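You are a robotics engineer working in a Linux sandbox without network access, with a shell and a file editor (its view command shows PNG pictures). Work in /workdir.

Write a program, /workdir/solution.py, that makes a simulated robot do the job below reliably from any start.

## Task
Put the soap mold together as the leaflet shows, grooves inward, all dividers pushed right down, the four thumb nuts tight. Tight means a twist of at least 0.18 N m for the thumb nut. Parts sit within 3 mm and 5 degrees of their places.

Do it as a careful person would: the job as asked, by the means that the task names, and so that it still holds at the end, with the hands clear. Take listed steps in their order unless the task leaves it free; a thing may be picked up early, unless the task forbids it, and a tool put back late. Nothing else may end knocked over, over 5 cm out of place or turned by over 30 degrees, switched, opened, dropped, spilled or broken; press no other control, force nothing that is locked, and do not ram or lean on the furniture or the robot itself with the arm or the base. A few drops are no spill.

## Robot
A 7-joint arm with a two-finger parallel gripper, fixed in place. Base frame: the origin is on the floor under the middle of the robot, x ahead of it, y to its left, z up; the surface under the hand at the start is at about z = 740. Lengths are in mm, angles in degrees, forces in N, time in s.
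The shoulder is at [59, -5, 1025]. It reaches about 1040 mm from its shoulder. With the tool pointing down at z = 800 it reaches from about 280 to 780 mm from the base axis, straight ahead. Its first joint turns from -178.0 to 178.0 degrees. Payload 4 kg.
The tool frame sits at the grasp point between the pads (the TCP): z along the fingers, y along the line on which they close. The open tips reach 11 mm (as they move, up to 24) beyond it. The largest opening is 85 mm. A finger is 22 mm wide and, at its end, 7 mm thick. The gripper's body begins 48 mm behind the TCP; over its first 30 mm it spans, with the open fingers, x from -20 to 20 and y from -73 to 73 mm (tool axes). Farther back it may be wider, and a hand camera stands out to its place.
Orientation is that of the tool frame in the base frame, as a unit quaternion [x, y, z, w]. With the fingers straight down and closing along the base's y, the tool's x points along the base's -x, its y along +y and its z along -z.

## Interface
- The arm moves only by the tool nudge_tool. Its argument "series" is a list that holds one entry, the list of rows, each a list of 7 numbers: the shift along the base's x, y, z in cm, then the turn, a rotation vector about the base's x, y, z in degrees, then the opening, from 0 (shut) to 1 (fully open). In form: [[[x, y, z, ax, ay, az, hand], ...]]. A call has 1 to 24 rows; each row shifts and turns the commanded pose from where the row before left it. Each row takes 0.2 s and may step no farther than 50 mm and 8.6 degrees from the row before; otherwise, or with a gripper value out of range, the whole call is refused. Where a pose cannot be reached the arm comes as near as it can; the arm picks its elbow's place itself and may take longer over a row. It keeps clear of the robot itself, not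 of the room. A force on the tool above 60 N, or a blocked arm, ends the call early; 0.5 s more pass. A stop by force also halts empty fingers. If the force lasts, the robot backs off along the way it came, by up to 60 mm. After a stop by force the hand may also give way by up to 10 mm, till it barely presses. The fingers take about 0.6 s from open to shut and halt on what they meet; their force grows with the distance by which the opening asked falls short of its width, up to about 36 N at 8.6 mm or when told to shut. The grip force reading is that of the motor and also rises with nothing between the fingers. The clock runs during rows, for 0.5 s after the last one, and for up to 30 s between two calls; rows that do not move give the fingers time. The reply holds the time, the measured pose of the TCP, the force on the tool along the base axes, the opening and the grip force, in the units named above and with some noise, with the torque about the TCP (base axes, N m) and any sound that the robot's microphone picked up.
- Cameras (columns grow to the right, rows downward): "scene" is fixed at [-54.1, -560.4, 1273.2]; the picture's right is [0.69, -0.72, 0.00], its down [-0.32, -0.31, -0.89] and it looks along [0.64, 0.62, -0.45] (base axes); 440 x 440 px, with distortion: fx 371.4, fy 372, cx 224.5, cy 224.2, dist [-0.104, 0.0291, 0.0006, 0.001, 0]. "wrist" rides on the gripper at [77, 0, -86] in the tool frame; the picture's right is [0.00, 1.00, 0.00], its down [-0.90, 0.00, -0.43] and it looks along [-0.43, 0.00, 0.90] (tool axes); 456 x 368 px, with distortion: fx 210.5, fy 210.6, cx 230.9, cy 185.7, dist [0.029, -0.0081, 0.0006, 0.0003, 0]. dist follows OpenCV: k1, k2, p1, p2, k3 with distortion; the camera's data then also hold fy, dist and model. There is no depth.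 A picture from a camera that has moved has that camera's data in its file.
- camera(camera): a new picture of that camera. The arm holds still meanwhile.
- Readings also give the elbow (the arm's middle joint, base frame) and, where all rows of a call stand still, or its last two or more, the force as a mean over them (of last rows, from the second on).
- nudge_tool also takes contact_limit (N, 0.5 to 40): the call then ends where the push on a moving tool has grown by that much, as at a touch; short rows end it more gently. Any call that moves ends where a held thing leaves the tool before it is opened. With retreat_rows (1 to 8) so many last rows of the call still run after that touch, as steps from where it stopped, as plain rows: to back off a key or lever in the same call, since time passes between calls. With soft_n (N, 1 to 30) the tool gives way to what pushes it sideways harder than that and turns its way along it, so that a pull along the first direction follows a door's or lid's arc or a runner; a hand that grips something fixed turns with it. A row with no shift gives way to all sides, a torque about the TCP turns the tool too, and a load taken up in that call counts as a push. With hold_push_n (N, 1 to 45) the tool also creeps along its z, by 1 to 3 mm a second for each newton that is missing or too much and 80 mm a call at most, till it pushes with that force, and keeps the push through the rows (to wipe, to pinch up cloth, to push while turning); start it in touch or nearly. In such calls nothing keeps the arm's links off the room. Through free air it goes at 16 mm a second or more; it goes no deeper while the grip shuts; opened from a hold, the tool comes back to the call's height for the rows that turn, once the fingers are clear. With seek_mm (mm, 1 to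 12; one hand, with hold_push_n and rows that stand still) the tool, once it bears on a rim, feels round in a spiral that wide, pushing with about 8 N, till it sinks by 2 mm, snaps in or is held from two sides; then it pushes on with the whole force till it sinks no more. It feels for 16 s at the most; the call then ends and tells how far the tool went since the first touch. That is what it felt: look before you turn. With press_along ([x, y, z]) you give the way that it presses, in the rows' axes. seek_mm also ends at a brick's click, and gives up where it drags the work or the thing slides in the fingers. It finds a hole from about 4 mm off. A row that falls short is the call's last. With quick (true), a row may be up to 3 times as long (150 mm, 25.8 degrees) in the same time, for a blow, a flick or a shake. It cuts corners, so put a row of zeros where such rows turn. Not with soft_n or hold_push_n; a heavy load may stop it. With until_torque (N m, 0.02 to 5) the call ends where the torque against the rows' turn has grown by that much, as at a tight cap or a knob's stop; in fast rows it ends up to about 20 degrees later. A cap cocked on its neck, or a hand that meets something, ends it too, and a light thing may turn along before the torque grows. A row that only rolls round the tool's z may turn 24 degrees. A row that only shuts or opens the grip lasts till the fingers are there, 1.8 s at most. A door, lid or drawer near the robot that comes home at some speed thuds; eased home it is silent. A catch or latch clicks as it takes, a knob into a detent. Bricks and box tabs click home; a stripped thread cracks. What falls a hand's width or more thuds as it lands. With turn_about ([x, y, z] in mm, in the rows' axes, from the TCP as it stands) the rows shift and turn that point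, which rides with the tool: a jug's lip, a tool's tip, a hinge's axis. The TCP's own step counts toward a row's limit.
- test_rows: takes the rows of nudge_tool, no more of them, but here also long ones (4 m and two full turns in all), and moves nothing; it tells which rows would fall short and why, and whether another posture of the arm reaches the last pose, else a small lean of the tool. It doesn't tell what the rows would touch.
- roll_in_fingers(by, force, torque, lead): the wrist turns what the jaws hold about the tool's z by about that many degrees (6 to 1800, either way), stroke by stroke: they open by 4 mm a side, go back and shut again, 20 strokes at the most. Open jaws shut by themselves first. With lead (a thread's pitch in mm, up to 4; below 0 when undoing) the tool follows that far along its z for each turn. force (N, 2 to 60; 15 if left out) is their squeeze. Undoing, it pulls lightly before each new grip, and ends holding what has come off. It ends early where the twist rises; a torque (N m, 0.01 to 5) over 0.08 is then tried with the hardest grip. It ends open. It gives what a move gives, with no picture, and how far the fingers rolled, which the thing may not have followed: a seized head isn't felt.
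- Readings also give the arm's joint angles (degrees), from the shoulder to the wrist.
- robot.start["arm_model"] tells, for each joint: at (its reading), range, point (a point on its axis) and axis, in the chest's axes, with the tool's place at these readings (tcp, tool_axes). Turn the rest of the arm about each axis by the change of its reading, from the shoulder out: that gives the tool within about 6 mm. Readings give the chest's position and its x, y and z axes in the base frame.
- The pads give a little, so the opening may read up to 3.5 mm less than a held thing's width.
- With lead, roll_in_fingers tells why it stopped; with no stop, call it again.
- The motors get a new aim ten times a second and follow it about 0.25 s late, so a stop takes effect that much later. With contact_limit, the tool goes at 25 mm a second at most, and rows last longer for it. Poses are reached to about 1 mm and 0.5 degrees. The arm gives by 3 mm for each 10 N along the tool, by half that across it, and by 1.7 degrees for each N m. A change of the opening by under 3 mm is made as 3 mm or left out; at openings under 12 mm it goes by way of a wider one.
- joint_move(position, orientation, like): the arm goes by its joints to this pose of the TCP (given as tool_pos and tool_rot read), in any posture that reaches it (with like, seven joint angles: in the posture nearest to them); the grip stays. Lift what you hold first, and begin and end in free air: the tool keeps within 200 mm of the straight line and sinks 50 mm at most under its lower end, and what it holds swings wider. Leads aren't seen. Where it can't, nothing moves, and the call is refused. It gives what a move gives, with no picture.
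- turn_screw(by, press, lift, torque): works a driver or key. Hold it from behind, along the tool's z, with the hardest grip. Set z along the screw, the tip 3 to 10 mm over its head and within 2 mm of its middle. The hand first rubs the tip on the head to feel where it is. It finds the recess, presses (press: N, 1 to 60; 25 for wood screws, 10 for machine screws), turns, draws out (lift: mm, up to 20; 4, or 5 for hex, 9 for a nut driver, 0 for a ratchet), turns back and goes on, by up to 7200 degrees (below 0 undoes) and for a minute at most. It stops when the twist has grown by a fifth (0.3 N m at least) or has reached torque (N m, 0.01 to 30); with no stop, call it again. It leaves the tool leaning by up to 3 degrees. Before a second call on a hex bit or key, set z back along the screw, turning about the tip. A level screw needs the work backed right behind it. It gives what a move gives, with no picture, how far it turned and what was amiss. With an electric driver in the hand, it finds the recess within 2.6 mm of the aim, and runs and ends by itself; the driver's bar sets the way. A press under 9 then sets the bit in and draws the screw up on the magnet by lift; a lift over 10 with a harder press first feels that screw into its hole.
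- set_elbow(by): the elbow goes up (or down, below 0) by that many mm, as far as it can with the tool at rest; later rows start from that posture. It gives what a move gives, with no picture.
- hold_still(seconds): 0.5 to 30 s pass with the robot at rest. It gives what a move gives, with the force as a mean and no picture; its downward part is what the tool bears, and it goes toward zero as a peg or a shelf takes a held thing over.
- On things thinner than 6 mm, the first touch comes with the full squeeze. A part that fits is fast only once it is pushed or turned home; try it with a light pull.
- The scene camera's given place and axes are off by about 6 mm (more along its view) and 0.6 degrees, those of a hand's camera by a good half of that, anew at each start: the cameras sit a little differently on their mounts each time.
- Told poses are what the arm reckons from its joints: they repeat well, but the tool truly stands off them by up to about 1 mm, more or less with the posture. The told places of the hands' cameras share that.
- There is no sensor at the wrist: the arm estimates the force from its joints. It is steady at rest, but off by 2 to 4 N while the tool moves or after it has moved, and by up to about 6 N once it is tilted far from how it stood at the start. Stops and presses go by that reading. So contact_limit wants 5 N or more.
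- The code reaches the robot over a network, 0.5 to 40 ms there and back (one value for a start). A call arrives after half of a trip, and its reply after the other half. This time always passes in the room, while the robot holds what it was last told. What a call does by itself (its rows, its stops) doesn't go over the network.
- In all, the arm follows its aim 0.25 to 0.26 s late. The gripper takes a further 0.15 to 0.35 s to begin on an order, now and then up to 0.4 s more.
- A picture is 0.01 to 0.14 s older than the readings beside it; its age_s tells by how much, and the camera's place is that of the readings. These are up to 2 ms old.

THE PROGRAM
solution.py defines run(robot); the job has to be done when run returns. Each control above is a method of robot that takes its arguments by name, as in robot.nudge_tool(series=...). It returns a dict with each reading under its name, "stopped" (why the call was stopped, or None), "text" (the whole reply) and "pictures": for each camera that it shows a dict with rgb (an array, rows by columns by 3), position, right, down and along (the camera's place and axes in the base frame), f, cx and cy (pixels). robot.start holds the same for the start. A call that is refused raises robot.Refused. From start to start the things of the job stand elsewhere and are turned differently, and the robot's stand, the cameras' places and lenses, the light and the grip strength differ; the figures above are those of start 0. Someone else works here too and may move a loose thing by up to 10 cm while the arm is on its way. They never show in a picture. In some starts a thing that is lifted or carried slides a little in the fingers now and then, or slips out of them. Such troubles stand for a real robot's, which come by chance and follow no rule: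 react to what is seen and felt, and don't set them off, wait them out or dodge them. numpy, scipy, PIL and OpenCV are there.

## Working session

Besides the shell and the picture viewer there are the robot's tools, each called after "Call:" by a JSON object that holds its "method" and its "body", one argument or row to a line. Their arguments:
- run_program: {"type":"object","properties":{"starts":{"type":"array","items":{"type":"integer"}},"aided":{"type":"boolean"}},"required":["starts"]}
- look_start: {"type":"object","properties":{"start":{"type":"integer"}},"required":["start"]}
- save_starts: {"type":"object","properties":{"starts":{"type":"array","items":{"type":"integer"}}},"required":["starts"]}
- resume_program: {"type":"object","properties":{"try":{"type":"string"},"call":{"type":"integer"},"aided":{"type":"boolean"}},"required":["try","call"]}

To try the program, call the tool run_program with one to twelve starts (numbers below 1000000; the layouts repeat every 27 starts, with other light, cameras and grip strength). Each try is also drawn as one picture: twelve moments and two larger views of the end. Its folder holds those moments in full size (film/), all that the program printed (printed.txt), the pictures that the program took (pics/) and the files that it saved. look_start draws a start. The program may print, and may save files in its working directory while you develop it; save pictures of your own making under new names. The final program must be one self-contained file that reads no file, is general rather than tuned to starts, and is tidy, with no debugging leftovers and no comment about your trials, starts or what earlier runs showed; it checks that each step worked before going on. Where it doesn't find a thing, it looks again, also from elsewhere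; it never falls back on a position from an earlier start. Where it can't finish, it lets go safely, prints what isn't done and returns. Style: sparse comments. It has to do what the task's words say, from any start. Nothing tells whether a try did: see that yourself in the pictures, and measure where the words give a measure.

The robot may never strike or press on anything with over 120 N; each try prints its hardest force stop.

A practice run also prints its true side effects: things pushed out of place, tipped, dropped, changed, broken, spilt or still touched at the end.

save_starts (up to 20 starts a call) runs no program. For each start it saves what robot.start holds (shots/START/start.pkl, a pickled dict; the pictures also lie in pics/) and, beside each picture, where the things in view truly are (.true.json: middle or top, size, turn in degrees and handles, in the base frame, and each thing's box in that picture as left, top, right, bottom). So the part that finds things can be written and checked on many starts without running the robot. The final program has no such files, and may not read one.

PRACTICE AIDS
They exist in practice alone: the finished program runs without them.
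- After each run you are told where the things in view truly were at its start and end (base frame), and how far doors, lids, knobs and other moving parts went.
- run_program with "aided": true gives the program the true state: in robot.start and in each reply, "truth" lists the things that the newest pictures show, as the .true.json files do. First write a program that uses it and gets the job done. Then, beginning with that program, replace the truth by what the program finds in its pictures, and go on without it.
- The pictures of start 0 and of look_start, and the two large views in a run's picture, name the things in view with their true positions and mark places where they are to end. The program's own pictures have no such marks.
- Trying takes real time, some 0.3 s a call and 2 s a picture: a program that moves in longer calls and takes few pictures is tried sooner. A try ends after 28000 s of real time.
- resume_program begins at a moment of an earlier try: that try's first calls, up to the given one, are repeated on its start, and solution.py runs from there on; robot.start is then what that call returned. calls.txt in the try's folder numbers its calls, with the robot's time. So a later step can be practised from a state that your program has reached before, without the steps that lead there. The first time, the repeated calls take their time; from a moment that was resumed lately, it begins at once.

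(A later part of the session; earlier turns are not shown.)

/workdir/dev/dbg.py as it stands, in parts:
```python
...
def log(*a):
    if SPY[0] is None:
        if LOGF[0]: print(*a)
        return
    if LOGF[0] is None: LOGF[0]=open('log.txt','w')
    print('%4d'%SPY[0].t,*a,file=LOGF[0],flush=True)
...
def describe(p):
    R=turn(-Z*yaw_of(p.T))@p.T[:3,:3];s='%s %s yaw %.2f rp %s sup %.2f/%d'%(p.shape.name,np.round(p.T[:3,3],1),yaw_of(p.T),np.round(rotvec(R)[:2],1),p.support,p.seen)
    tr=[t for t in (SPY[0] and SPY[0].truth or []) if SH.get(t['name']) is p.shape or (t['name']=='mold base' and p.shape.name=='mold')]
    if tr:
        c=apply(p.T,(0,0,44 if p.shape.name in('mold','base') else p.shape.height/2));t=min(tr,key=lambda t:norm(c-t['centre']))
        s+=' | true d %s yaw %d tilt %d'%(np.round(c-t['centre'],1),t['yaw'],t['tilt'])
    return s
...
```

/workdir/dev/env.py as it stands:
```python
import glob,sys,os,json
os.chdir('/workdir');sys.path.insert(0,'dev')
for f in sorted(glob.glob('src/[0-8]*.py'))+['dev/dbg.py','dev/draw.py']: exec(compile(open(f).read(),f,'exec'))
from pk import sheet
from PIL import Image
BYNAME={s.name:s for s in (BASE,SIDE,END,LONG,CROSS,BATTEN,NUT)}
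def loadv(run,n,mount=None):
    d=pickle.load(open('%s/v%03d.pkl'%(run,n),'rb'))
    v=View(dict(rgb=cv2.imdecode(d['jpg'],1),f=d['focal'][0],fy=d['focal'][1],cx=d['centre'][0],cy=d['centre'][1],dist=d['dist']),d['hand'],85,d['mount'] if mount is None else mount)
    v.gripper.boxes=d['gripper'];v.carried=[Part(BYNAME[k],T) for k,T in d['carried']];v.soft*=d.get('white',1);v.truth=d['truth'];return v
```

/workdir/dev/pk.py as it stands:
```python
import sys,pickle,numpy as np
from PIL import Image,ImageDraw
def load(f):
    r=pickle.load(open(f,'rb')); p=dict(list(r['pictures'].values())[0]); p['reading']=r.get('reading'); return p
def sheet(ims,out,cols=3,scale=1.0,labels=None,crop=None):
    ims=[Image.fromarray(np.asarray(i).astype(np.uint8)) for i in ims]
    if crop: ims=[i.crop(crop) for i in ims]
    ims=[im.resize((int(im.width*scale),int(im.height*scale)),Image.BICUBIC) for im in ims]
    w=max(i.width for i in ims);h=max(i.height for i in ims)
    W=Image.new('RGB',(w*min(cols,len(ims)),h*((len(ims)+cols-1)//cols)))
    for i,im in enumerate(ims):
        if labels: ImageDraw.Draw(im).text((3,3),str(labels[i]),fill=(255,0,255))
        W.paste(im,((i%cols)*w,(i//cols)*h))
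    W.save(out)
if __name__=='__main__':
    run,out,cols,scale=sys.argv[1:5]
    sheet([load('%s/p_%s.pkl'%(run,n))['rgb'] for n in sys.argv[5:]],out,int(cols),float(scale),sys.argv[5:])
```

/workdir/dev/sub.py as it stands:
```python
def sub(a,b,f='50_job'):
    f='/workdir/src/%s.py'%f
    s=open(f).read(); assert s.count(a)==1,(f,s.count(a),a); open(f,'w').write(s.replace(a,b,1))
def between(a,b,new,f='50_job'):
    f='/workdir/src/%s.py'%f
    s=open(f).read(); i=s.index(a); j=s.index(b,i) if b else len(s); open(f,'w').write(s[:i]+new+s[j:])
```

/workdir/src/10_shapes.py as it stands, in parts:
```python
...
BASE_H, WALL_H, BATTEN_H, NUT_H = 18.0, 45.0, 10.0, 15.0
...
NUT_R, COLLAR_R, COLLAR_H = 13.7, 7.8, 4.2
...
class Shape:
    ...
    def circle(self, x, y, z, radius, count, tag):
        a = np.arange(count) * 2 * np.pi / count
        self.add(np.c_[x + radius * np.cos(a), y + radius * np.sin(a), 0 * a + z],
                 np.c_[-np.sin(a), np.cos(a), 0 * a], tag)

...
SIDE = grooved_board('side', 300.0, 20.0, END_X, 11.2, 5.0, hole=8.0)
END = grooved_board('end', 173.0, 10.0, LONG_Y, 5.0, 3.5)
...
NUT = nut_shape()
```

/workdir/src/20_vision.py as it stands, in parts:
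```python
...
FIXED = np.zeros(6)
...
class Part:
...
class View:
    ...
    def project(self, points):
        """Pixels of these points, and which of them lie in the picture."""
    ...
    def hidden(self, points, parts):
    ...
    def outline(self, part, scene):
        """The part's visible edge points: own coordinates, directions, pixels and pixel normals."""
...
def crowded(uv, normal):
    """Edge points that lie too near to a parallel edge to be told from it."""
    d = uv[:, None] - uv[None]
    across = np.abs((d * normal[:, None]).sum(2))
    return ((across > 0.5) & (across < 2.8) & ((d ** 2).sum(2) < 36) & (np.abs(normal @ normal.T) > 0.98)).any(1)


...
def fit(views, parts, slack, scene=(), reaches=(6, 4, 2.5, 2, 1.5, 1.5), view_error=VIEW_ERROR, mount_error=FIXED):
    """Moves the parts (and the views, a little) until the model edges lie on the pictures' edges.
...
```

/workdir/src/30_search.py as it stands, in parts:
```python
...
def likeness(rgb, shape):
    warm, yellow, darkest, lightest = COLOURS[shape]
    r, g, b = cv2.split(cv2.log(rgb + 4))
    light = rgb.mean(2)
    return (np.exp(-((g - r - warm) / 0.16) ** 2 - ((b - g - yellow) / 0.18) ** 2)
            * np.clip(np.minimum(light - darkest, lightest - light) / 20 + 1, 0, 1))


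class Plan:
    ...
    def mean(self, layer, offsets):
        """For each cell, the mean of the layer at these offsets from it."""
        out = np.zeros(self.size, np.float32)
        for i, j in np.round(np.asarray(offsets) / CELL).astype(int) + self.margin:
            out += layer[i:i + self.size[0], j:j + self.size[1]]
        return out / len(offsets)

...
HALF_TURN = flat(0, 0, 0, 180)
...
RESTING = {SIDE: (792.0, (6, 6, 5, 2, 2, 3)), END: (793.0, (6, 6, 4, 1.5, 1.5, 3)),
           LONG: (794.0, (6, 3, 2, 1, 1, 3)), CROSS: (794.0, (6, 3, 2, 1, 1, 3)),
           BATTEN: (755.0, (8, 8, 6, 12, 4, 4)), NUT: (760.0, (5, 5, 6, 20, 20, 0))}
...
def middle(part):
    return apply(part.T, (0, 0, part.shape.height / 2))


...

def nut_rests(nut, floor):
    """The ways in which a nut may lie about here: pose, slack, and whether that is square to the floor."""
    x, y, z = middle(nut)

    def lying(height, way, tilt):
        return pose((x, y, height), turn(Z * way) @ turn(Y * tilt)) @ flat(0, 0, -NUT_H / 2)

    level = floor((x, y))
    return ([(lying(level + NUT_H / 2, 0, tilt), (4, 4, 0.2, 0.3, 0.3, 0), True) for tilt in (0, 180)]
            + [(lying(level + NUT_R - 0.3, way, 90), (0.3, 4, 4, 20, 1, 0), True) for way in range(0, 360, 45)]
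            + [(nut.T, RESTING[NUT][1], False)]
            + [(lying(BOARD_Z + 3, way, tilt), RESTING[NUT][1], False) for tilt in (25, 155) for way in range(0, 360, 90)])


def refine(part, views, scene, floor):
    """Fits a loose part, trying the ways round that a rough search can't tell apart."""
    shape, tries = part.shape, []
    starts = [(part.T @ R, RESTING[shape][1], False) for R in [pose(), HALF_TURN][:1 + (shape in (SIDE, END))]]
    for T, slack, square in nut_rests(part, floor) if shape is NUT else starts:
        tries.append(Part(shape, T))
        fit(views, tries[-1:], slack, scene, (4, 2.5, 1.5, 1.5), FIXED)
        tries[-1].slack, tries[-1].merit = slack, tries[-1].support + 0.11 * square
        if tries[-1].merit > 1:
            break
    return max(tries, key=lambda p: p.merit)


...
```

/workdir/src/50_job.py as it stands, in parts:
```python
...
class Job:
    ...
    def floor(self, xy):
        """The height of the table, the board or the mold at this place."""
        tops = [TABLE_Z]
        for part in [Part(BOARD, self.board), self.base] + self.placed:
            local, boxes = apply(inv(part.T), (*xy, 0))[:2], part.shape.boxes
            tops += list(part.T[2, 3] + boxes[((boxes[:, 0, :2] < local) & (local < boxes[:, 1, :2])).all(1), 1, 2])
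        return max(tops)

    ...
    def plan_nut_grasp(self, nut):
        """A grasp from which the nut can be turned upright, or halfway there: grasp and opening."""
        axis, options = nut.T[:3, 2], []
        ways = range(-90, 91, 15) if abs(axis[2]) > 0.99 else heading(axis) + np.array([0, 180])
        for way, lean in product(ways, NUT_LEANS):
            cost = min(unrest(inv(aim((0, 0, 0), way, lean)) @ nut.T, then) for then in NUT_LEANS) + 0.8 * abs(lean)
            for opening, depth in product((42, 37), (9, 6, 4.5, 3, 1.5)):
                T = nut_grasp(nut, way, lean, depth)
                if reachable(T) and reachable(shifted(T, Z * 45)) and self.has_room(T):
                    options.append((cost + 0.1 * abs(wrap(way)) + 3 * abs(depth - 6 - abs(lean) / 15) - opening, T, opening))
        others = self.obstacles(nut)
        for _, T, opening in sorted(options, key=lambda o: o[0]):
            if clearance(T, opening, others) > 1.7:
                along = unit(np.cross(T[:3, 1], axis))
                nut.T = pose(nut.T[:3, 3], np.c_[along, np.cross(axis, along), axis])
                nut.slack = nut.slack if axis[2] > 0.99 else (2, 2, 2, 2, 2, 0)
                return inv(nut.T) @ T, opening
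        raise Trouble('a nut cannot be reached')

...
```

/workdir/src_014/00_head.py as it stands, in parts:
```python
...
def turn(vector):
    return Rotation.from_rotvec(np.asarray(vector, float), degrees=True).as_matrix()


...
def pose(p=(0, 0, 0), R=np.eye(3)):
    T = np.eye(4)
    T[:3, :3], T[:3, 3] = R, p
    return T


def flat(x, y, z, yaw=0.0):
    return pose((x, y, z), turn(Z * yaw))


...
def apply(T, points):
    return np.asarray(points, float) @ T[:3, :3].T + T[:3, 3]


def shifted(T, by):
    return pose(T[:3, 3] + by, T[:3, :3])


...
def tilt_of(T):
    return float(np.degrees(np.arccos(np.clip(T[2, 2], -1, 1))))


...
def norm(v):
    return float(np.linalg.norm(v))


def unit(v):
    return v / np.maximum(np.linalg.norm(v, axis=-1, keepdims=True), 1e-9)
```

View /workdir/v/a.png

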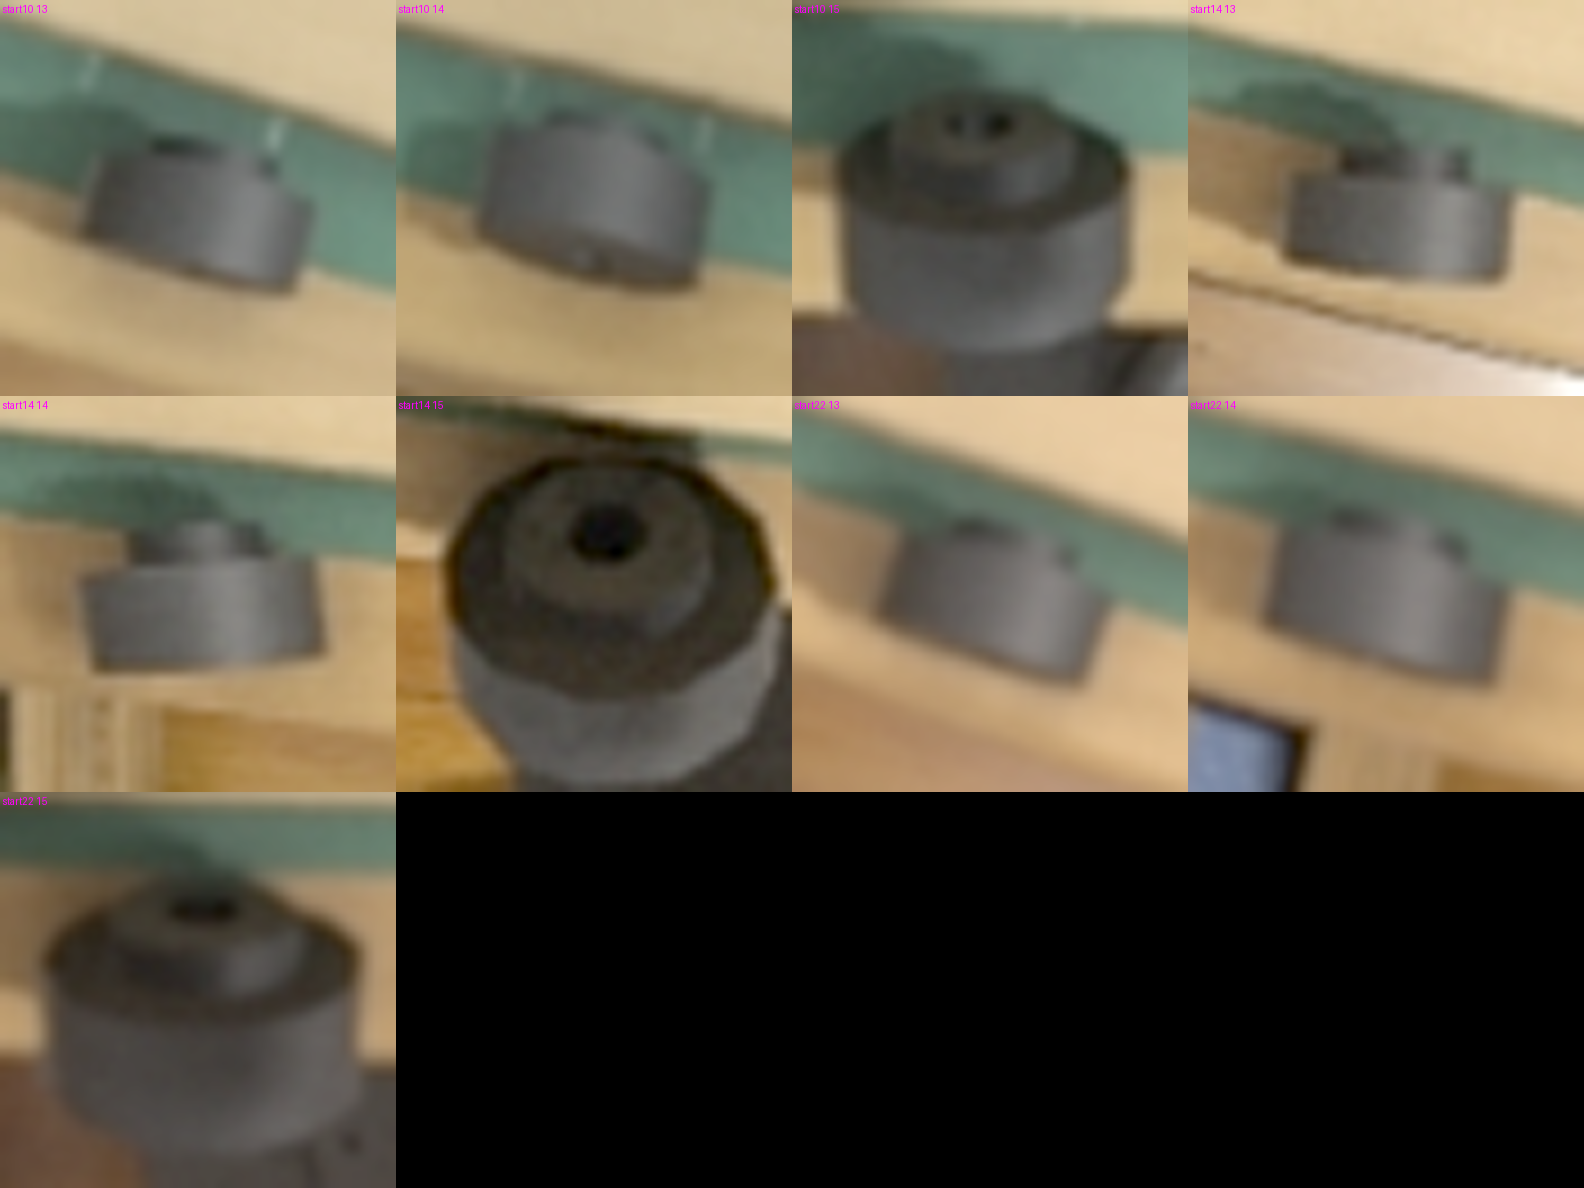

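```bash
cd /workdir && cat dev/draw.py; cat > dev/t17.py <<'EOF'
exec(open('/workdir/dev/env.py').read())
ims=[];lab=[]
for r,p in (('015_start10',(487,224,753)),('015_start14',(380,116,753)),('015_start22',(379,213,753))):
    views=[loadv('runs/'+r,n) for n in (13,14)]
    nut=Part(NUT,flat(p[0]-2,p[1],p[2]-7.5))
    res=[]
    for T,slack,sq in nut_rests(nut,lambda xy:740.0):
        q=Part(NUT,T);fit(views,[q],slack,[],(4,2.5,1.5,1.5),FIXED);res.append(q)
        print(r,np.round(T[:3,2],1),'->',np.round(q.T[:3,2],2),middle(q)-p,'%.2f'%q.support,q.seen)
    for q in (res[2],res[6]):
      for v in views:
        uv=v.project(np.array([p],float))[0][0].astype(int);h,z=22,9
        im=v.rgb[uv[1]-h:uv[1]+h,uv[0]-h:uv[0]+h];im=cv2.resize((255*(im/255)**0.6).astype(np.uint8),None,fx=z,fy=z,interpolation=cv2.INTER_CUBIC)
        _,_,u,nn=v.outline(q,[]);c=crowded(u,nn)
        for a,k in zip(u,c): cv2.circle(im,tuple(((a-uv+h+0.5)*z).astype(int)),3,(0,0,255) if k else (255,0,0),-1)
        ims.append(im);lab.append(r)
sheet(ims,'v/a.png',4,1,lab)
EOF
python3 dev/t17.py
```

```text
np.set_printoptions(precision=2,suppress=True,linewidth=200)
def show(p,tag=''):
    R=turn(-Z*yaw_of(p.T))@p.T[:3,:3]
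    print(tag,p.shape.name,p.T[:3,3],'yaw %.2f'%yaw_of(p.T),'rp',rotvec(R)[:2],'sup %.2f/%d'%(p.support,p.seen),'sd',p.spread)
def overlay(v,parts,k=2,scene=None):
    im=cv2.resize(np.clip(255*(v.rgb/255)**.8,0,255).astype(np.uint8),None,fx=k,fy=k,interpolation=cv2.INTER_CUBIC)
    for p in parts:
        _,_,uv,n=v.outline(p,scene or parts)
        if not len(uv): continue
        o,s=v.edges(uv,n,1.5)
        for q,a,b in zip(uv,o,s):
            cv2.circle(im,tuple(int(x) for x in np.round(((q+.5)*k-.5)*16)),16,(0,255,0) if abs(a)<.75 and b>.8 else (255,0,255),-1,cv2.LINE_AA,4)
    return im
015_start10 [0. 0. 1.] -> [ 0. -0.  1.] [-2.35 -0.09 -5.51] 0.39 83
015_start10 [ 0.  0. -1.] -> [-0.  0. -1.] [-1.82 -0.42 -5.51] 0.47 132
015_start10 [1. 0. 0.] -> [ 1.   -0.09  0.  ] [-2.37  0.42  0.45] 0.54 87
015_start10 [0.7 0.7 0. ] -> [ 0.72  0.69 -0.  ] [-2.07 -0.17  0.37] 0.43 105
015_start10 [0. 1. 0.] -> [ 0.03  1.   -0.  ] [-3.66  0.01  0.34] 0.42 89
015_start10 [-0.7  0.7  0. ] -> [-0.69  0.72 -0.  ] [-2.38 -1.11  0.48] 0.34 108
015_start10 [-1.  0.  0.] -> [-1.    0.04 -0.  ] [-1.84  0.2   0.28] 0.46 86
015_start10 [-0.7 -0.7  0. ] -> [-0.71 -0.71 -0.  ] [-2.4   1.5   0.41] 0.38 151
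015_start10 [-0. -1.  0.] -> [-0.09 -1.   -0.  ] [-2.71 -0.05  0.42] 0.34 90
015_start10 [ 0.7 -0.7  0. ] -> [ 0.61 -0.79 -0.  ] [-0.06  0.86  0.33] 0.33 125
015_start10 [0. 0. 1.] -> [0.04 0.07 1.  ] [-1.51  0.12 -5.16] 0.38 98
015_start10 [0.4 0.  0.9] -> [ 0.55 -0.07  0.83] [-3.9   0.76 -1.74] 0.46 146
015_start10 [0.  0.4 0.9] -> [0.05 0.51 0.86] [-4.86 -1.46  3.98] 0.48 124
015_start10 [-0.4  0.   0.9] -> [-0.48  0.17  0.86] [-1.57 -0.06 -2.73] 0.52 119
015_start10 [-0.  -0.4  0.9] -> [-0.04 -0.57  0.82] [-3.02  1.32 -1.27] 0.46 130
015_start10 [ 0.4  0.  -0.9] -> [ 0.22 -0.   -0.98] [-2.59  0.38 -2.08] 0.34 126
015_start10 [ 0.   0.4 -0.9] -> [ 0.    0.4  -0.92] [-3.04 -0.44  0.52] 0.33 136
015_start10 [-0.4  0.  -0.9] -> [-0.56 -0.04 -0.83] [-2.63  0.09 -0.68] 0.48 152
015_start10 [-0.  -0.4 -0.9] -> [-0.06 -0.28 -0.96] [-3.58 -0.02  2.53] 0.44 141
015_start14 [0. 0. 1.] -> [0. 0. 1.] [-1.51 -0.45 -5.44] 0.34 84
015_start14 [ 0.  0. -1.] -> [-0. -0. -1.] [-1.3   0.23 -5.49] 0.35 132
015_start14 [1. 0. 0.] -> [0.99 0.13 0.01] [-3.39 -0.61  0.61] 0.67 79
015_start14 [0.7 0.7 0. ] -> [0.76 0.65 0.  ] [-2.28 -0.73  0.47] 0.40 94
015_start14 [0. 1. 0.] -> [-0.03  1.   -0.  ] [-1.17 -0.32  0.35] 0.47 96
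015_start14 [-0.7  0.7  0. ] -> [-0.65  0.76  0.  ] [-1.88 -0.26  0.47] 0.43 96
015_start14 [-1.  0.  0.] -> [-0.99  0.12 -0.  ] [-2.69 -0.7   0.46] 0.52 107
015_start14 [-0.7 -0.7  0. ] -> [-0.69 -0.72  0.  ] [-2.03  0.15  0.4 ] 0.45 81
015_start14 [-0. -1.  0.] -> [ 0.03 -1.    0.  ] [-1.23  0.45  0.37] 0.41 96
015_start14 [ 0.7 -0.7  0. ] -> [ 0.71 -0.7   0.  ] [-1.49 -0.07  0.35] 0.37 84
015_start14 [0. 0. 1.] -> [ 0.08 -0.01  1.  ] [-1.66  0.41 -1.  ] 0.54 78
015_start14 [0.4 0.  0.9] -> [ 0.35 -0.02  0.94] [-1.53  0.15 -2.92] 0.43 108
015_start14 [0.  0.4 0.9] -> [0.08 0.53 0.84] [-1.49 -0.73 -1.52] 0.56 124
015_start14 [-0.4  0.   0.9] -> [-0.38  0.15  0.91] [-2.41 -1.13 -0.82] 0.47 127
015_start14 [-0.  -0.4  0.9] -> [ 0.08 -0.52  0.85] [-1.42 -0.03 -2.27] 0.45 124
015_start14 [ 0.4  0.  -0.9] -> [ 0.46 -0.06 -0.88] [-1.96 -0.75  1.98] 0.52 148
015_start14 [ 0.   0.4 -0.9] -> [-0.03  0.56 -0.83] [-2.25  0.52 -7.31] 0.49 144
015_start14 [-0.4  0.  -0.9] -> [-0.52 -0.16 -0.84] [-2.25 -0.75  0.58] 0.52 146
015_start14 [-0.  -0.4 -0.9] -> [-0.12 -0.46 -0.88] [-1.46  0.22  0.31] 0.43 140
015_start22 [0. 0. 1.] -> [ 0. -0.  1.] [-2.63  0.54 -5.47] 0.58 74
015_start22 [ 0.  0. -1.] -> [-0. -0. -1.] [-1.47  0.28 -5.51] 0.34 123
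015_start22 [1. 0. 0.] -> [ 1.    0.02 -0.  ] [-3.24  0.33  0.42] 0.79 72
015_start22 [0.7 0.7 0. ] -> [0.74 0.67 0.  ] [-2.49 -0.77  0.43] 0.30 103
015_start22 [0. 1. 0.] -> [ 0.  1. -0.] [-1.29  0.14  0.36] 0.40 95
015_start22 [-0.7  0.7  0. ] -> [-0.68  0.73  0.  ] [-2.15 -0.87  0.38] 0.35 80
015_start22 [-1.  0.  0.] -> [-1.    0.03 -0.  ] [-2.18  0.34  0.4 ] 0.55 82
015_start22 [-0.7 -0.7  0. ] -> [-0.79 -0.61 -0.  ] [-2.47  0.49  0.39] 0.32 110
015_start22 [-0. -1.  0.] -> [ 0.08 -1.   -0.  ] [-1.56  1.34  0.36] 0.45 86
015_start22 [ 0.7 -0.7  0. ] -> [ 0.7  -0.71  0.  ] [-2.69 -0.21  0.36] 0.26 89
015_start22 [0. 0. 1.] -> [-0.02 -0.09  1.  ] [-2.35  0.81 -5.06] 0.57 73
015_start22 [0.4 0.  0.9] -> [0.66 0.07 0.75] [-3.8   0.01 -2.17] 0.59 140
015_start22 [0.  0.4 0.9] -> [-0.08  0.52  0.85] [-1.48 -1.18  2.81] 0.37 128
015_start22 [-0.4  0.   0.9] -> [-0.42  0.11  0.9 ] [-2.36 -0.02 -1.42] 0.43 109
015_start22 [-0.  -0.4  0.9] -> [-0.08 -0.48  0.87] [-0.81  0.43 -6.21] 0.40 112
015_start22 [ 0.4  0.  -0.9] -> [ 0.54 -0.07 -0.84] [-1.54  0.24  0.1 ] 0.48 148
015_start22 [ 0.   0.4 -0.9] -> [-0.08  0.46 -0.88] [-2.52 -0.19 -1.26] 0.37 135
015_start22 [-0.4  0.  -0.9] -> [-0.47 -0.06 -0.88] [-2.68  0.13 -0.29] 0.52 143
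015_start22 [-0.  -0.4 -0.9] -> [ 0.07 -0.44 -0.9 ] [-1.23 -0.06 -3.36] 0.39 135
```

View /workdir/v/a.png

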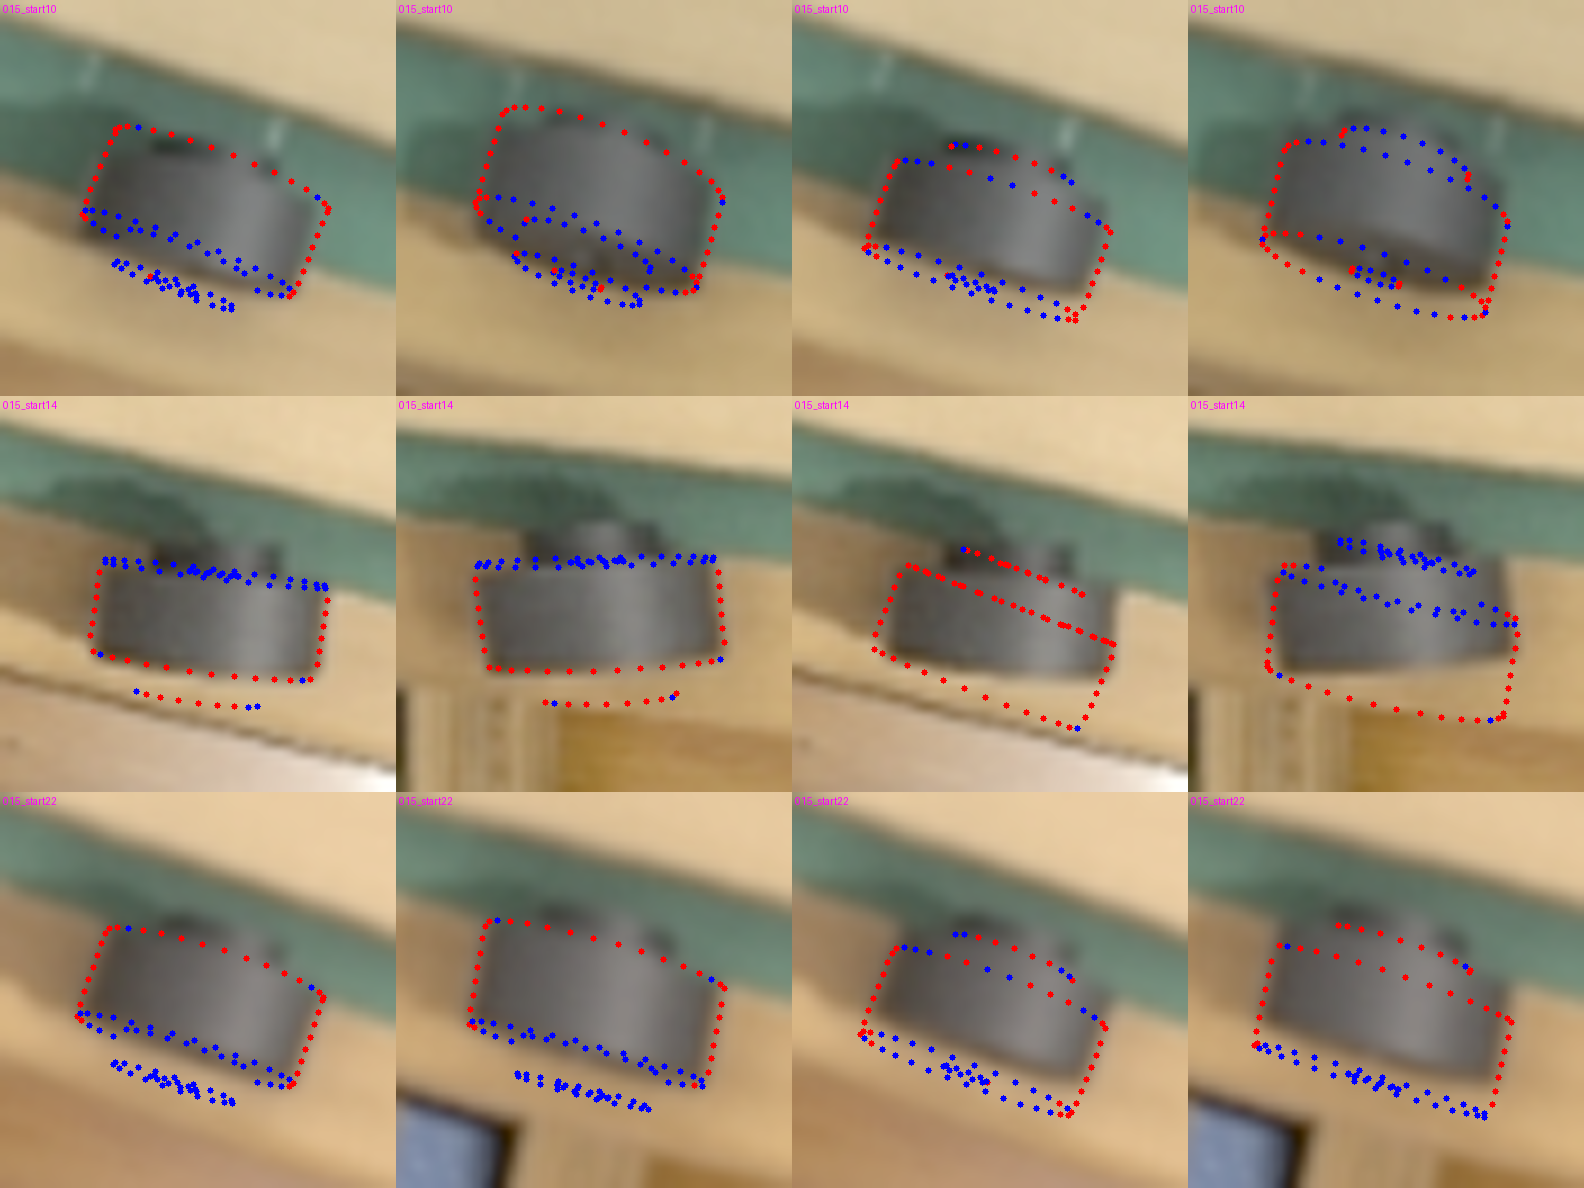

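```bash
cd /workdir && cat > dev/t18.py <<'EOF'
exec(open('/workdir/dev/env.py').read())
ims=[];lab=[]
for r,p,ns in (('015_start10',(487,224,753),(13,14)),('015_start14',(380,116,753),(13,14)),('015_start22',(379,213,753),(13,14)),('015_start10',(528,226,756),(16,17)),('015_start1',(336,88,751),(8,9)),('015_start1',(328,154,747),(13,14)),('015_start14',(412,35,756),(13,14)),('015_start22',(405,107,756),(13,14))):
    for n in ns:
        v=loadv('runs/'+r,n)
        uv=v.project(np.array([p],float))[0][0].astype(int);h,z=30,3.3
        cut=lambda a:cv2.resize(cv2.copyMakeBorder(a,99,99,99,99,0)[uv[1]-h+99:uv[1]+h+99,uv[0]-h+99:uv[0]+h+99],None,fx=z,fy=z,interpolation=cv2.INTER_NEAREST)
        ims.append(cut((255*(np.clip(v.soft,0,255)/255)**0.6).astype(np.uint8)));lab.append(r[4:])
        ims.append(cut(cv2.cvtColor((255*likeness(v.soft,NUT)).astype(np.uint8),cv2.COLOR_GRAY2RGB)));lab.append('')
        print(r,n,v.soft[uv[1]-6:uv[1]+7:6,uv[0]-8:uv[0]+9:8].reshape(-1,3).astype(int).tolist())
sheet(ims,'v/a.png',8,1,lab)
EOF
python3 dev/t18.py
```

```text
015_start10 13 [[27, 34, 30], [30, 36, 34], [62, 81, 75], [31, 30, 28], [52, 52, 53], [65, 68, 70], [65, 54, 41], [59, 56, 55], [58, 58, 60]]
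015_start10 14 [[34, 35, 35], [56, 57, 58], [39, 50, 46], [38, 39, 39], [59, 60, 62], [47, 48, 49], [51, 40, 25], [33, 29, 24], [41, 39, 37]]
015_start14 13 [[50, 44, 30], [27, 32, 28], [45, 60, 53], [35, 32, 30], [49, 49, 49], [83, 84, 86], [39, 32, 22], [53, 54, 53], [80, 81, 83]]
015_start14 14 [[34, 29, 19], [55, 57, 58], [42, 51, 44], [41, 41, 41], [65, 66, 68], [55, 56, 57], [41, 38, 36], [61, 59, 58], [66, 61, 55]]
015_start22 13 [[31, 31, 27], [39, 40, 40], [49, 61, 56], [35, 33, 31], [55, 55, 57], [69, 70, 72], [110, 87, 61], [59, 51, 45], [61, 60, 60]]
015_start22 14 [[39, 40, 39], [55, 56, 57], [39, 49, 44], [42, 41, 42], [67, 66, 69], [56, 57, 57], [87, 67, 46], [67, 61, 59], [53, 51, 51]]
015_start10 16 [[47, 48, 49], [52, 53, 55], [50, 51, 51], [52, 54, 55], [26, 27, 27], [49, 50, 51], [49, 49, 50], [38, 38, 40], [51, 51, 53]]
015_start10 17 [[48, 47, 47], [59, 60, 62], [58, 60, 61], [44, 45, 46], [12, 13, 13], [60, 62, 63], [54, 55, 56], [60, 62, 64], [60, 61, 63]]
015_start1 8 [[59, 49, 37], [40, 37, 34], [69, 64, 48], [38, 38, 38], [38, 38, 41], [34, 33, 28], [39, 37, 34], [27, 27, 28], [58, 49, 37]]
015_start1 9 [[21, 23, 18], [36, 32, 30], [79, 69, 55], [37, 36, 33], [46, 46, 49], [45, 46, 46], [52, 49, 46], [35, 37, 38], [48, 48, 50]]
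015_start1 13 [[56, 56, 55], [66, 66, 71], [68, 68, 71], [62, 63, 66], [13, 14, 13], [65, 67, 71], [66, 66, 66], [66, 68, 71], [68, 71, 73]]
015_start1 14 [[47, 47, 49], [52, 53, 55], [54, 56, 58], [44, 45, 45], [3, 3, 3], [52, 53, 55], [43, 43, 44], [46, 47, 49], [53, 53, 55]]
015_start14 13 [[33, 27, 20], [83, 84, 87], [84, 85, 88], [43, 41, 38], [84, 86, 88], [9, 8, 7], [37, 33, 28], [88, 89, 91], [88, 90, 92]]
015_start14 14 [[66, 66, 68], [66, 67, 69], [67, 68, 69], [65, 67, 68], [17, 16, 15], [69, 70, 72], [67, 67, 69], [67, 69, 70], [68, 69, 71]]
015_start22 13 [[34, 29, 24], [75, 75, 77], [75, 76, 78], [44, 41, 39], [76, 76, 79], [19, 18, 17], [29, 27, 24], [79, 78, 82], [79, 79, 82]]
015_start22 14 [[67, 66, 67], [67, 67, 68], [68, 68, 70], [67, 67, 70], [46, 46, 47], [69, 69, 71], [65, 65, 66], [69, 68, 71], [70, 69, 72]]
```

View /workdir/v/a.png

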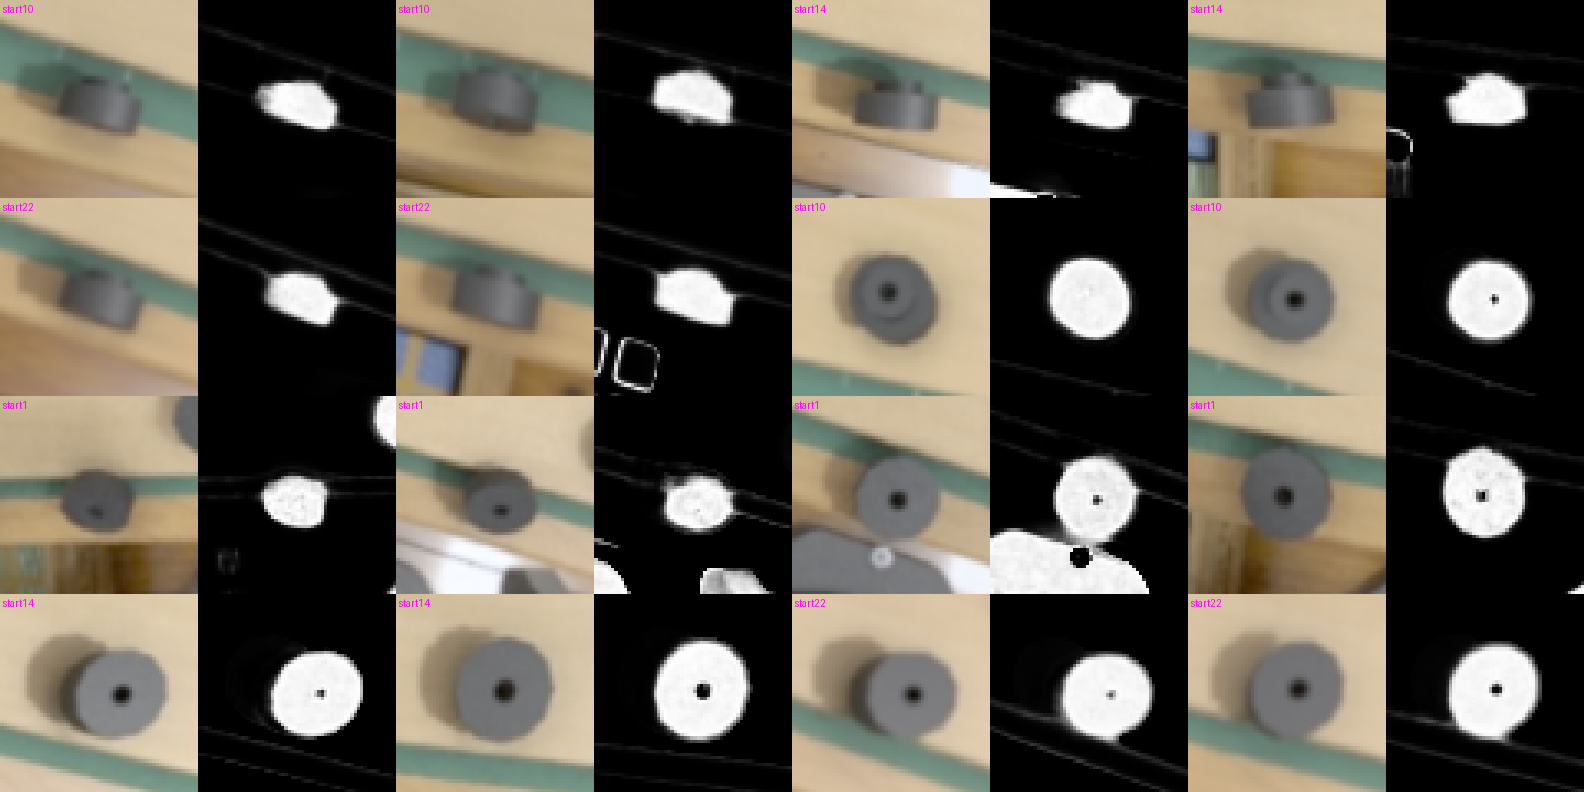

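```bash
cd /workdir && cat > /tmp/e.py <<'EOF'
exec(open('/workdir/dev/sub.py').read())
between('def nut_rests(', 'def refine(', '''def nut_rests(nut, views, floor):
    """For each way in which a nut may lie about here, the pose that best fills the nut-coloured patches.

    Gives that pose, its slack and a merit.
    """
    centre, half, play = middle(nut), 24, 12
    cells = np.moveaxis(np.mgrid[-half - play:half + play + 1, -half - play:half + play + 1, 0:1][..., 0], 0, -1) + centre
    patches = []
    for view in views:
        uv, seen = view.project(cells)
        seen[seen] = ~view.hidden(cells[seen], [])
        if seen[half + play, half + play]:
            rgb = cv2.remap(view.soft, uv.astype(np.float32), None, cv2.INTER_LINEAR)
            patch = np.maximum(likeness(rgb, NUT), np.clip((45 - rgb.mean(2)) / 15, 0, 0.8)) - 0.5
            patches.append((view.eye[:3, 3], (patch * seen).astype(np.float32)))
    ring = np.c_[np.cos(np.arange(16) * np.pi / 8), np.sin(np.arange(16) * np.pi / 8), np.zeros(16)]
    drums = [np.r_[ring * r + Z * a, ring * r + Z * b] for r, a, b in ((COLLAR_R, 0, COLLAR_H), (NUT_R, COLLAR_H, NUT_H))]

    def match(height, way, tilt):
        T, score = pose((*centre[:2], height), turn(Z * way) @ turn(Y * tilt)) @ flat(0, 0, -NUT_H / 2), np.zeros((1, 1))
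        for eye, patch in patches:
            mask = np.zeros((2 * half + 1,) * 2, np.uint8)
            for rays in (apply(T, drum) - eye for drum in drums):
                shadow = (eye + rays * (centre[2] - eye[2]) / rays[:, 2:] - centre)[:, 1::-1] + half
                cv2.fillConvexPoly(mask, cv2.convexHull(np.int32(16 * shadow)), 1, shift=4)
            score = score + cv2.matchTemplate(patch, mask.astype(np.float32), cv2.TM_CCORR) / (len(patches) * np.pi * NUT_R ** 2)
        return score.max(), shifted(T, (*np.subtract(np.unravel_index(score.argmax(), score.shape), play), 0))

    levels = {floor(centre[:2] + 10 * r[:2]) for r in ring[::4]}
    ways = [([(z + NUT_H / 2, 0, tilt) for z in levels], (2, 2, 0.2, 0.3, 0.3, 0), 0.11) for tilt in (0, 180)]
    ways.append(([(z + NUT_R - 0.3, way, 90) for z in levels for way in range(0, 360, 15)], (0.3, 2, 2, 8, 1, 0), 0.11))
    ways += [([(min(levels) + 9 + tilt / 15, way, abs(over - tilt)) for tilt in (20, 42) for way in range(0, 360, 45)],
              (3, 3, 3, 15, 15, 0), 0) for over in (0, 180)]
    rests = [(*max((match(*w) for w in poses), key=lambda m: m[0]), slack, bonus) for poses, slack, bonus in ways]
    best = max(r[0] for r in rests)
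    return [(T, slack, bonus + 3 * (score - best)) for score, T, slack, bonus in rests]


''','30_search')
between('    starts = [(part.T @ R, RESTING', '    return max(tries', '''    starts = [(part.T @ R, RESTING[shape][1], 0) for R in [pose(), HALF_TURN][:1 + (shape in (SIDE, END))]]
    for T, slack, merit in nut_rests(part, views, floor) if shape is NUT else starts:
        tries.append(Part(shape, T))
        fit(views, tries[-1:], slack, scene, (2 if shape is NUT else 4, 2.5, 1.5, 1.5), FIXED)
        tries[-1].slack, tries[-1].merit = slack, tries[-1].support + merit
        log('      try', describe(tries[-1]), '%.2f' % merit) if VERBOSE else 0  #DBG
''','30_search')
sub("along = unit(np.cross(T[:3, 1], axis))","along = unit(np.cross(axis, T[:3, 1]))")
EOF
python3 /tmp/e.py; echo "VERBOSE=False" >> dev/dbg.py
cat > dev/t19.py <<'EOF'
exec(open('/workdir/dev/env.py').read())
import re
LOGF[0]=1
VERBOSE='-v' in sys.argv
class S: truth=None;t=0
rng=np.random.default_rng(0)
for r in sorted(glob.glob('runs/015_*')+glob.glob('runs/014_*')):
    L=open(r+'/log.txt').read().split('\n');pairs=[]
    for i,l in enumerate(L):
        if 'near nut' in l:
            ns=[int(re.search(r'view (\d+)',k).group(1)) for k in L[:i] if ' view ' in k][-2:]
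            p=np.array(re.search(r'\[(.*?)\]',l).group(1).split(),float);pairs.append((ns,p))
    pairs=pairs[:3]
    # survey views, all nuts
    sv=[loadv(r,n) for n in range(6,13)]
    nuts={tuple(t['centre']):t for v in sv for t in v.truth if t['name']=='thumb nut'}
    jobs=[(sv,t) for t in nuts.values() if t['tilt']>0]
    for ns,p in pairs:
        vs=[loadv(r,n) for n in ns];t=min([t for t in vs[-1].truth if t['name']=='thumb nut'],key=lambda t:norm(p-t['centre']));jobs.append((vs,t))
    for vs,t in jobs:
        c=np.array(t['centre']);fl=740.0 if t['foot_top_z'][0]<745 else 749.0
        t0=time.time()
        q=refine(Part(NUT,flat(*(c[:2]+rng.uniform(-6,6,2)),745)),vs,[],lambda xy:fl)
        print(r[5:],len(vs),'true tilt',t['tilt'],'got %.0f'%tilt_of(q.T),middle(q)-c,'%.2f %.2f'%(q.support,q.merit),'%.2fs'%(time.time()-t0))
EOF
python3 dev/t19.py
```

```text
014_start10 7 true tilt 90 got 90 [-0.92  3.15  0.4 ] 0.32 0.43 0.32s
014_start10 2 true tilt 0 got 0 [0.8  0.03 0.35] 0.97 1.00 0.19s
014_start10 2 true tilt 0 got 0 [0.57 0.44 0.61] 0.99 0.98 0.17s
014_start10 2 true tilt 0 got 0 [ 1.21 -0.44  0.45] 0.88 0.89 0.18s
014_start22 7 true tilt 90 got 89 [0.75 0.15 0.67] 0.89 1.00 0.31s
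014_start22 2 true tilt 90 got 90 [0.98 0.16 0.38] 0.79 0.90 0.17s
014_start22 2 true tilt 180 got 180 [0.55 0.54 0.53] 0.84 0.93 0.18s
014_start22 2 true tilt 180 got 180 [0.44 0.1  0.5 ] 0.87 0.97 0.18s
014_start6 2 true tilt 0 got 0 [-1.47 -0.14  0.47] 0.68 0.70 0.18s
014_start6 2 true tilt 0 got 0 [-0.27  0.23  0.55] 0.75 0.79 0.18s
014_start6 2 true tilt 0 got 0 [-0.22  0.35  0.6 ] 0.91 1.00 0.18s
014_start7 7 true tilt 17 got 90 [-2.56 -0.6   3.13] 0.41 0.49 0.33s
014_start7 2 true tilt 0 got 0 [-0.97 -0.02  0.53] 0.79 0.79 0.18s
014_start7 2 true tilt 0 got 0 [-0.93 -0.45  0.42] 0.78 0.77 0.18s
014_start7 2 true tilt 0 got 0 [-0.98 -0.32  0.44] 0.81 0.80 0.18s
015_start1 7 true tilt 39 got 42 [0.23 0.29 2.1 ] 0.88 0.76 0.25s
015_start1 2 true tilt 0 got 0 [0.49 0.97 0.55] 0.89 0.97 0.17s
015_start1 2 true tilt 0 got 0 [0.48 0.74 0.62] 0.98 1.01 0.18s
015_start10 7 true tilt 90 got 90 [-0.62  2.14  0.4 ] 0.43 0.54 0.32s
015_start10 2 true tilt 90 got 90 [0.43 0.78 0.42] 0.71 0.82 0.19s
015_start10 2 true tilt 180 got 180 [0.4  0.69 0.69] 0.87 0.95 0.18s
015_start10 2 true tilt 180 got 180 [1.03 0.12 0.63] 0.89 0.90 0.18s
015_start14 7 true tilt 90 got 90 [1.2  1.93 0.47] 0.37 0.48 0.27s
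015_start14 2 true tilt 90 got 90 [0.76 1.95 0.34] 0.36 0.47 0.18s
015_start14 2 true tilt 180 got 180 [0.22 0.54 0.6 ] 0.91 1.02 0.18s
015_start14 2 true tilt 180 got 180 [ 0.83 -0.02  0.62] 0.86 0.97 0.18s
015_start22 7 true tilt 90 got 89 [-0.34  0.36  0.82] 0.67 0.78 0.36s
015_start22 2 true tilt 90 got 90 [0.89 0.42 0.47] 0.81 0.92 0.18s
015_start22 2 true tilt 180 got 180 [0.24 0.22 0.52] 0.88 0.98 0.19s
015_start22 2 true tilt 180 got 180 [-0.2   0.03  0.63] 0.82 0.91 0.18s
```

```bash
cd /workdir && python3 - <<'EOF'
exec(open('/workdir/dev/sub.py').read())
sub("np.clip((45 - rgb.mean(2)) / 15, 0, 0.8))","np.clip((45 - rgb.mean(2)) / 15, 0, 0.5))",'30_search')
sub("(2 if shape is NUT else 4, 2.5, 1.5, 1.5)","(4, 2.5, 1.5, 1.5)",'30_search')
EOF
python3 dev/t19.py | grep -vE "tilt (0|180) got (0|180) .* 0\.[89]. "; python3 dev/t19.py -v | grep -B5 -E "start14 2 true tilt 90|start7 7 true"
```

```text
014_start10 7 true tilt 90 got 90 [-1.69  1.67  0.45] 0.42 0.53 0.32s
014_start22 7 true tilt 90 got 89 [0.67 0.15 0.65] 0.85 0.96 0.32s
014_start22 2 true tilt 90 got 90 [0.99 0.15 0.38] 0.79 0.90 0.17s
014_start6 2 true tilt 0 got 0 [-1.46 -0.14  0.47] 0.68 0.70 0.17s
014_start6 2 true tilt 0 got 0 [-0.29  0.23  0.55] 0.75 0.79 0.17s
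014_start7 7 true tilt 17 got 90 [-2.92 -1.2   3.26] 0.45 0.56 0.30s
014_start7 2 true tilt 0 got 0 [-0.97 -0.02  0.54] 0.79 0.79 0.16s
014_start7 2 true tilt 0 got 0 [-0.93 -0.45  0.42] 0.78 0.77 0.17s
015_start1 7 true tilt 39 got 38 [0.01 0.37 1.02] 0.79 0.66 0.24s
015_start10 7 true tilt 90 got 89 [-0.15  0.98  0.72] 0.49 0.60 0.30s
015_start10 2 true tilt 90 got 91 [0.34 0.79 0.36] 0.81 0.92 0.16s
015_start14 7 true tilt 90 got 89 [-0.16 -0.36  0.98] 0.89 1.00 0.23s
015_start14 2 true tilt 90 got 90 [0.4  1.41 0.41] 0.35 0.46 0.16s
015_start22 7 true tilt 90 got 90 [-3.04  1.48  0.53] 0.31 0.42 0.28s
015_start22 2 true tilt 90 got 90 [0.9  0.42 0.46] 0.81 0.92 0.16s
      try nut [433.4 364.7 740.1] yaw 0.00 rp [0. 0.] sup 0.37/160 -0.02
      try nut [433.2 363.3 755. ] yaw -180.00 rp [-180.    0.] sup 0.37/210 -0.01
      try nut [425.  359.3 753.3] yaw -162.77 rp [126.5   2.7] sup 0.45/132 0.11
      try nut [439.  363.5 743.9] yaw -179.82 rp [-1.2 28.6] sup 0.62/198 -0.08
      try nut [429.3 364.3 758.8] yaw 179.09 rp [-168.1    2.5] sup 0.53/197 -0.04
014_start7 7 true tilt 17 got 90 [-2.92 -1.2   3.26] 0.45 0.56 0.28s
--
      try nut [382.3 116.1 740. ] yaw -0.00 rp [ 0. -0.] sup 0.34/82 -0.35
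      try nut [382.4 117.2 755. ] yaw -180.00 rp [180.  -0.] sup 0.35/133 -0.31
      try nut [373.3 119.7 753.4] yaw 163.51 rp [-126.5    1.9] sup 0.35/117 0.11
      try nut [388.6 116.4 744.9] yaw 179.99 rp [-3.1 42.2] sup 0.46/140 -0.44
      try nut [376.  115.2 757.7] yaw 179.49 rp [158.8   4.1] sup 0.52/153 -0.42
015_start14 2 true tilt 90 got 90 [0.4  1.41 0.41] 0.35 0.46 0.16s
```

```bash
cd /workdir && cat > dev/t20.py <<'EOF'
exec(open('/workdir/dev/env.py').read())
src=open('src/30_search.py').read().replace("            score = score + cv2","            KEEP.append((way,tilt,patch,mask))\n            score = score + cv2").replace("        return score.max(),","        tilt==90 and print(way,'%.3f'%score.max(),np.unravel_index(score.argmax(),score.shape),end='; ')\n        return score.max(),")
KEEP=[];exec(src)
vs=[loadv('runs/015_start14',n) for n in (13,14)]
R=nut_rests(Part(NUT,flat(380,116,745)),vs,lambda xy:740.)
print(R[2][0])
ims=[]
for w in (345,195):
  for way,tilt,patch,mask in KEEP:
    if way==w and tilt==90:
        im=cv2.cvtColor((255*(patch+.5)).astype(np.uint8),cv2.COLOR_GRAY2RGB);im[...,0]=np.pad(mask,12)*255
        ims.append(cv2.resize(im,None,fx=5,fy=5,interpolation=0))
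sheet(ims,'v/a.png',4,1,['']*4)
EOF
python3 dev/t20.py | sed 's/np.int64//g'
```

```text
0 0.131 ((12), (13)); 15 0.120 ((12), (11)); 30 0.110 ((12), (10)); 45 0.090 ((13), (10)); 60 0.067 ((13), (10)); 75 0.052 ((14), (11)); 90 0.042 ((13), (11)); 105 0.053 ((12), (11)); 120 0.065 ((13), (11)); 135 0.086 ((14), (12)); 150 0.107 ((14), (12)); 165 0.121 ((14), (13)); 180 0.133 ((14), (13)); 195 0.133 ((13), (12)); 210 0.110 ((12), (13)); 225 0.086 ((12), (13)); 240 0.058 ((11), (13)); 255 0.039 ((13), (13)); 270 0.032 ((13), (13)); 285 0.046 ((14), (13)); 300 0.070 ((14), (14)); 315 0.103 ((13), (14)); 330 0.129 ((13), (14)); 345 0.142 ((13), (14)); [[  0.     0.26   0.97 373.76]
 [ -0.     0.97  -0.26 119.94]
 [ -1.     0.     0.   753.4 ]
 [  0.     0.     0.     1.  ]]
```

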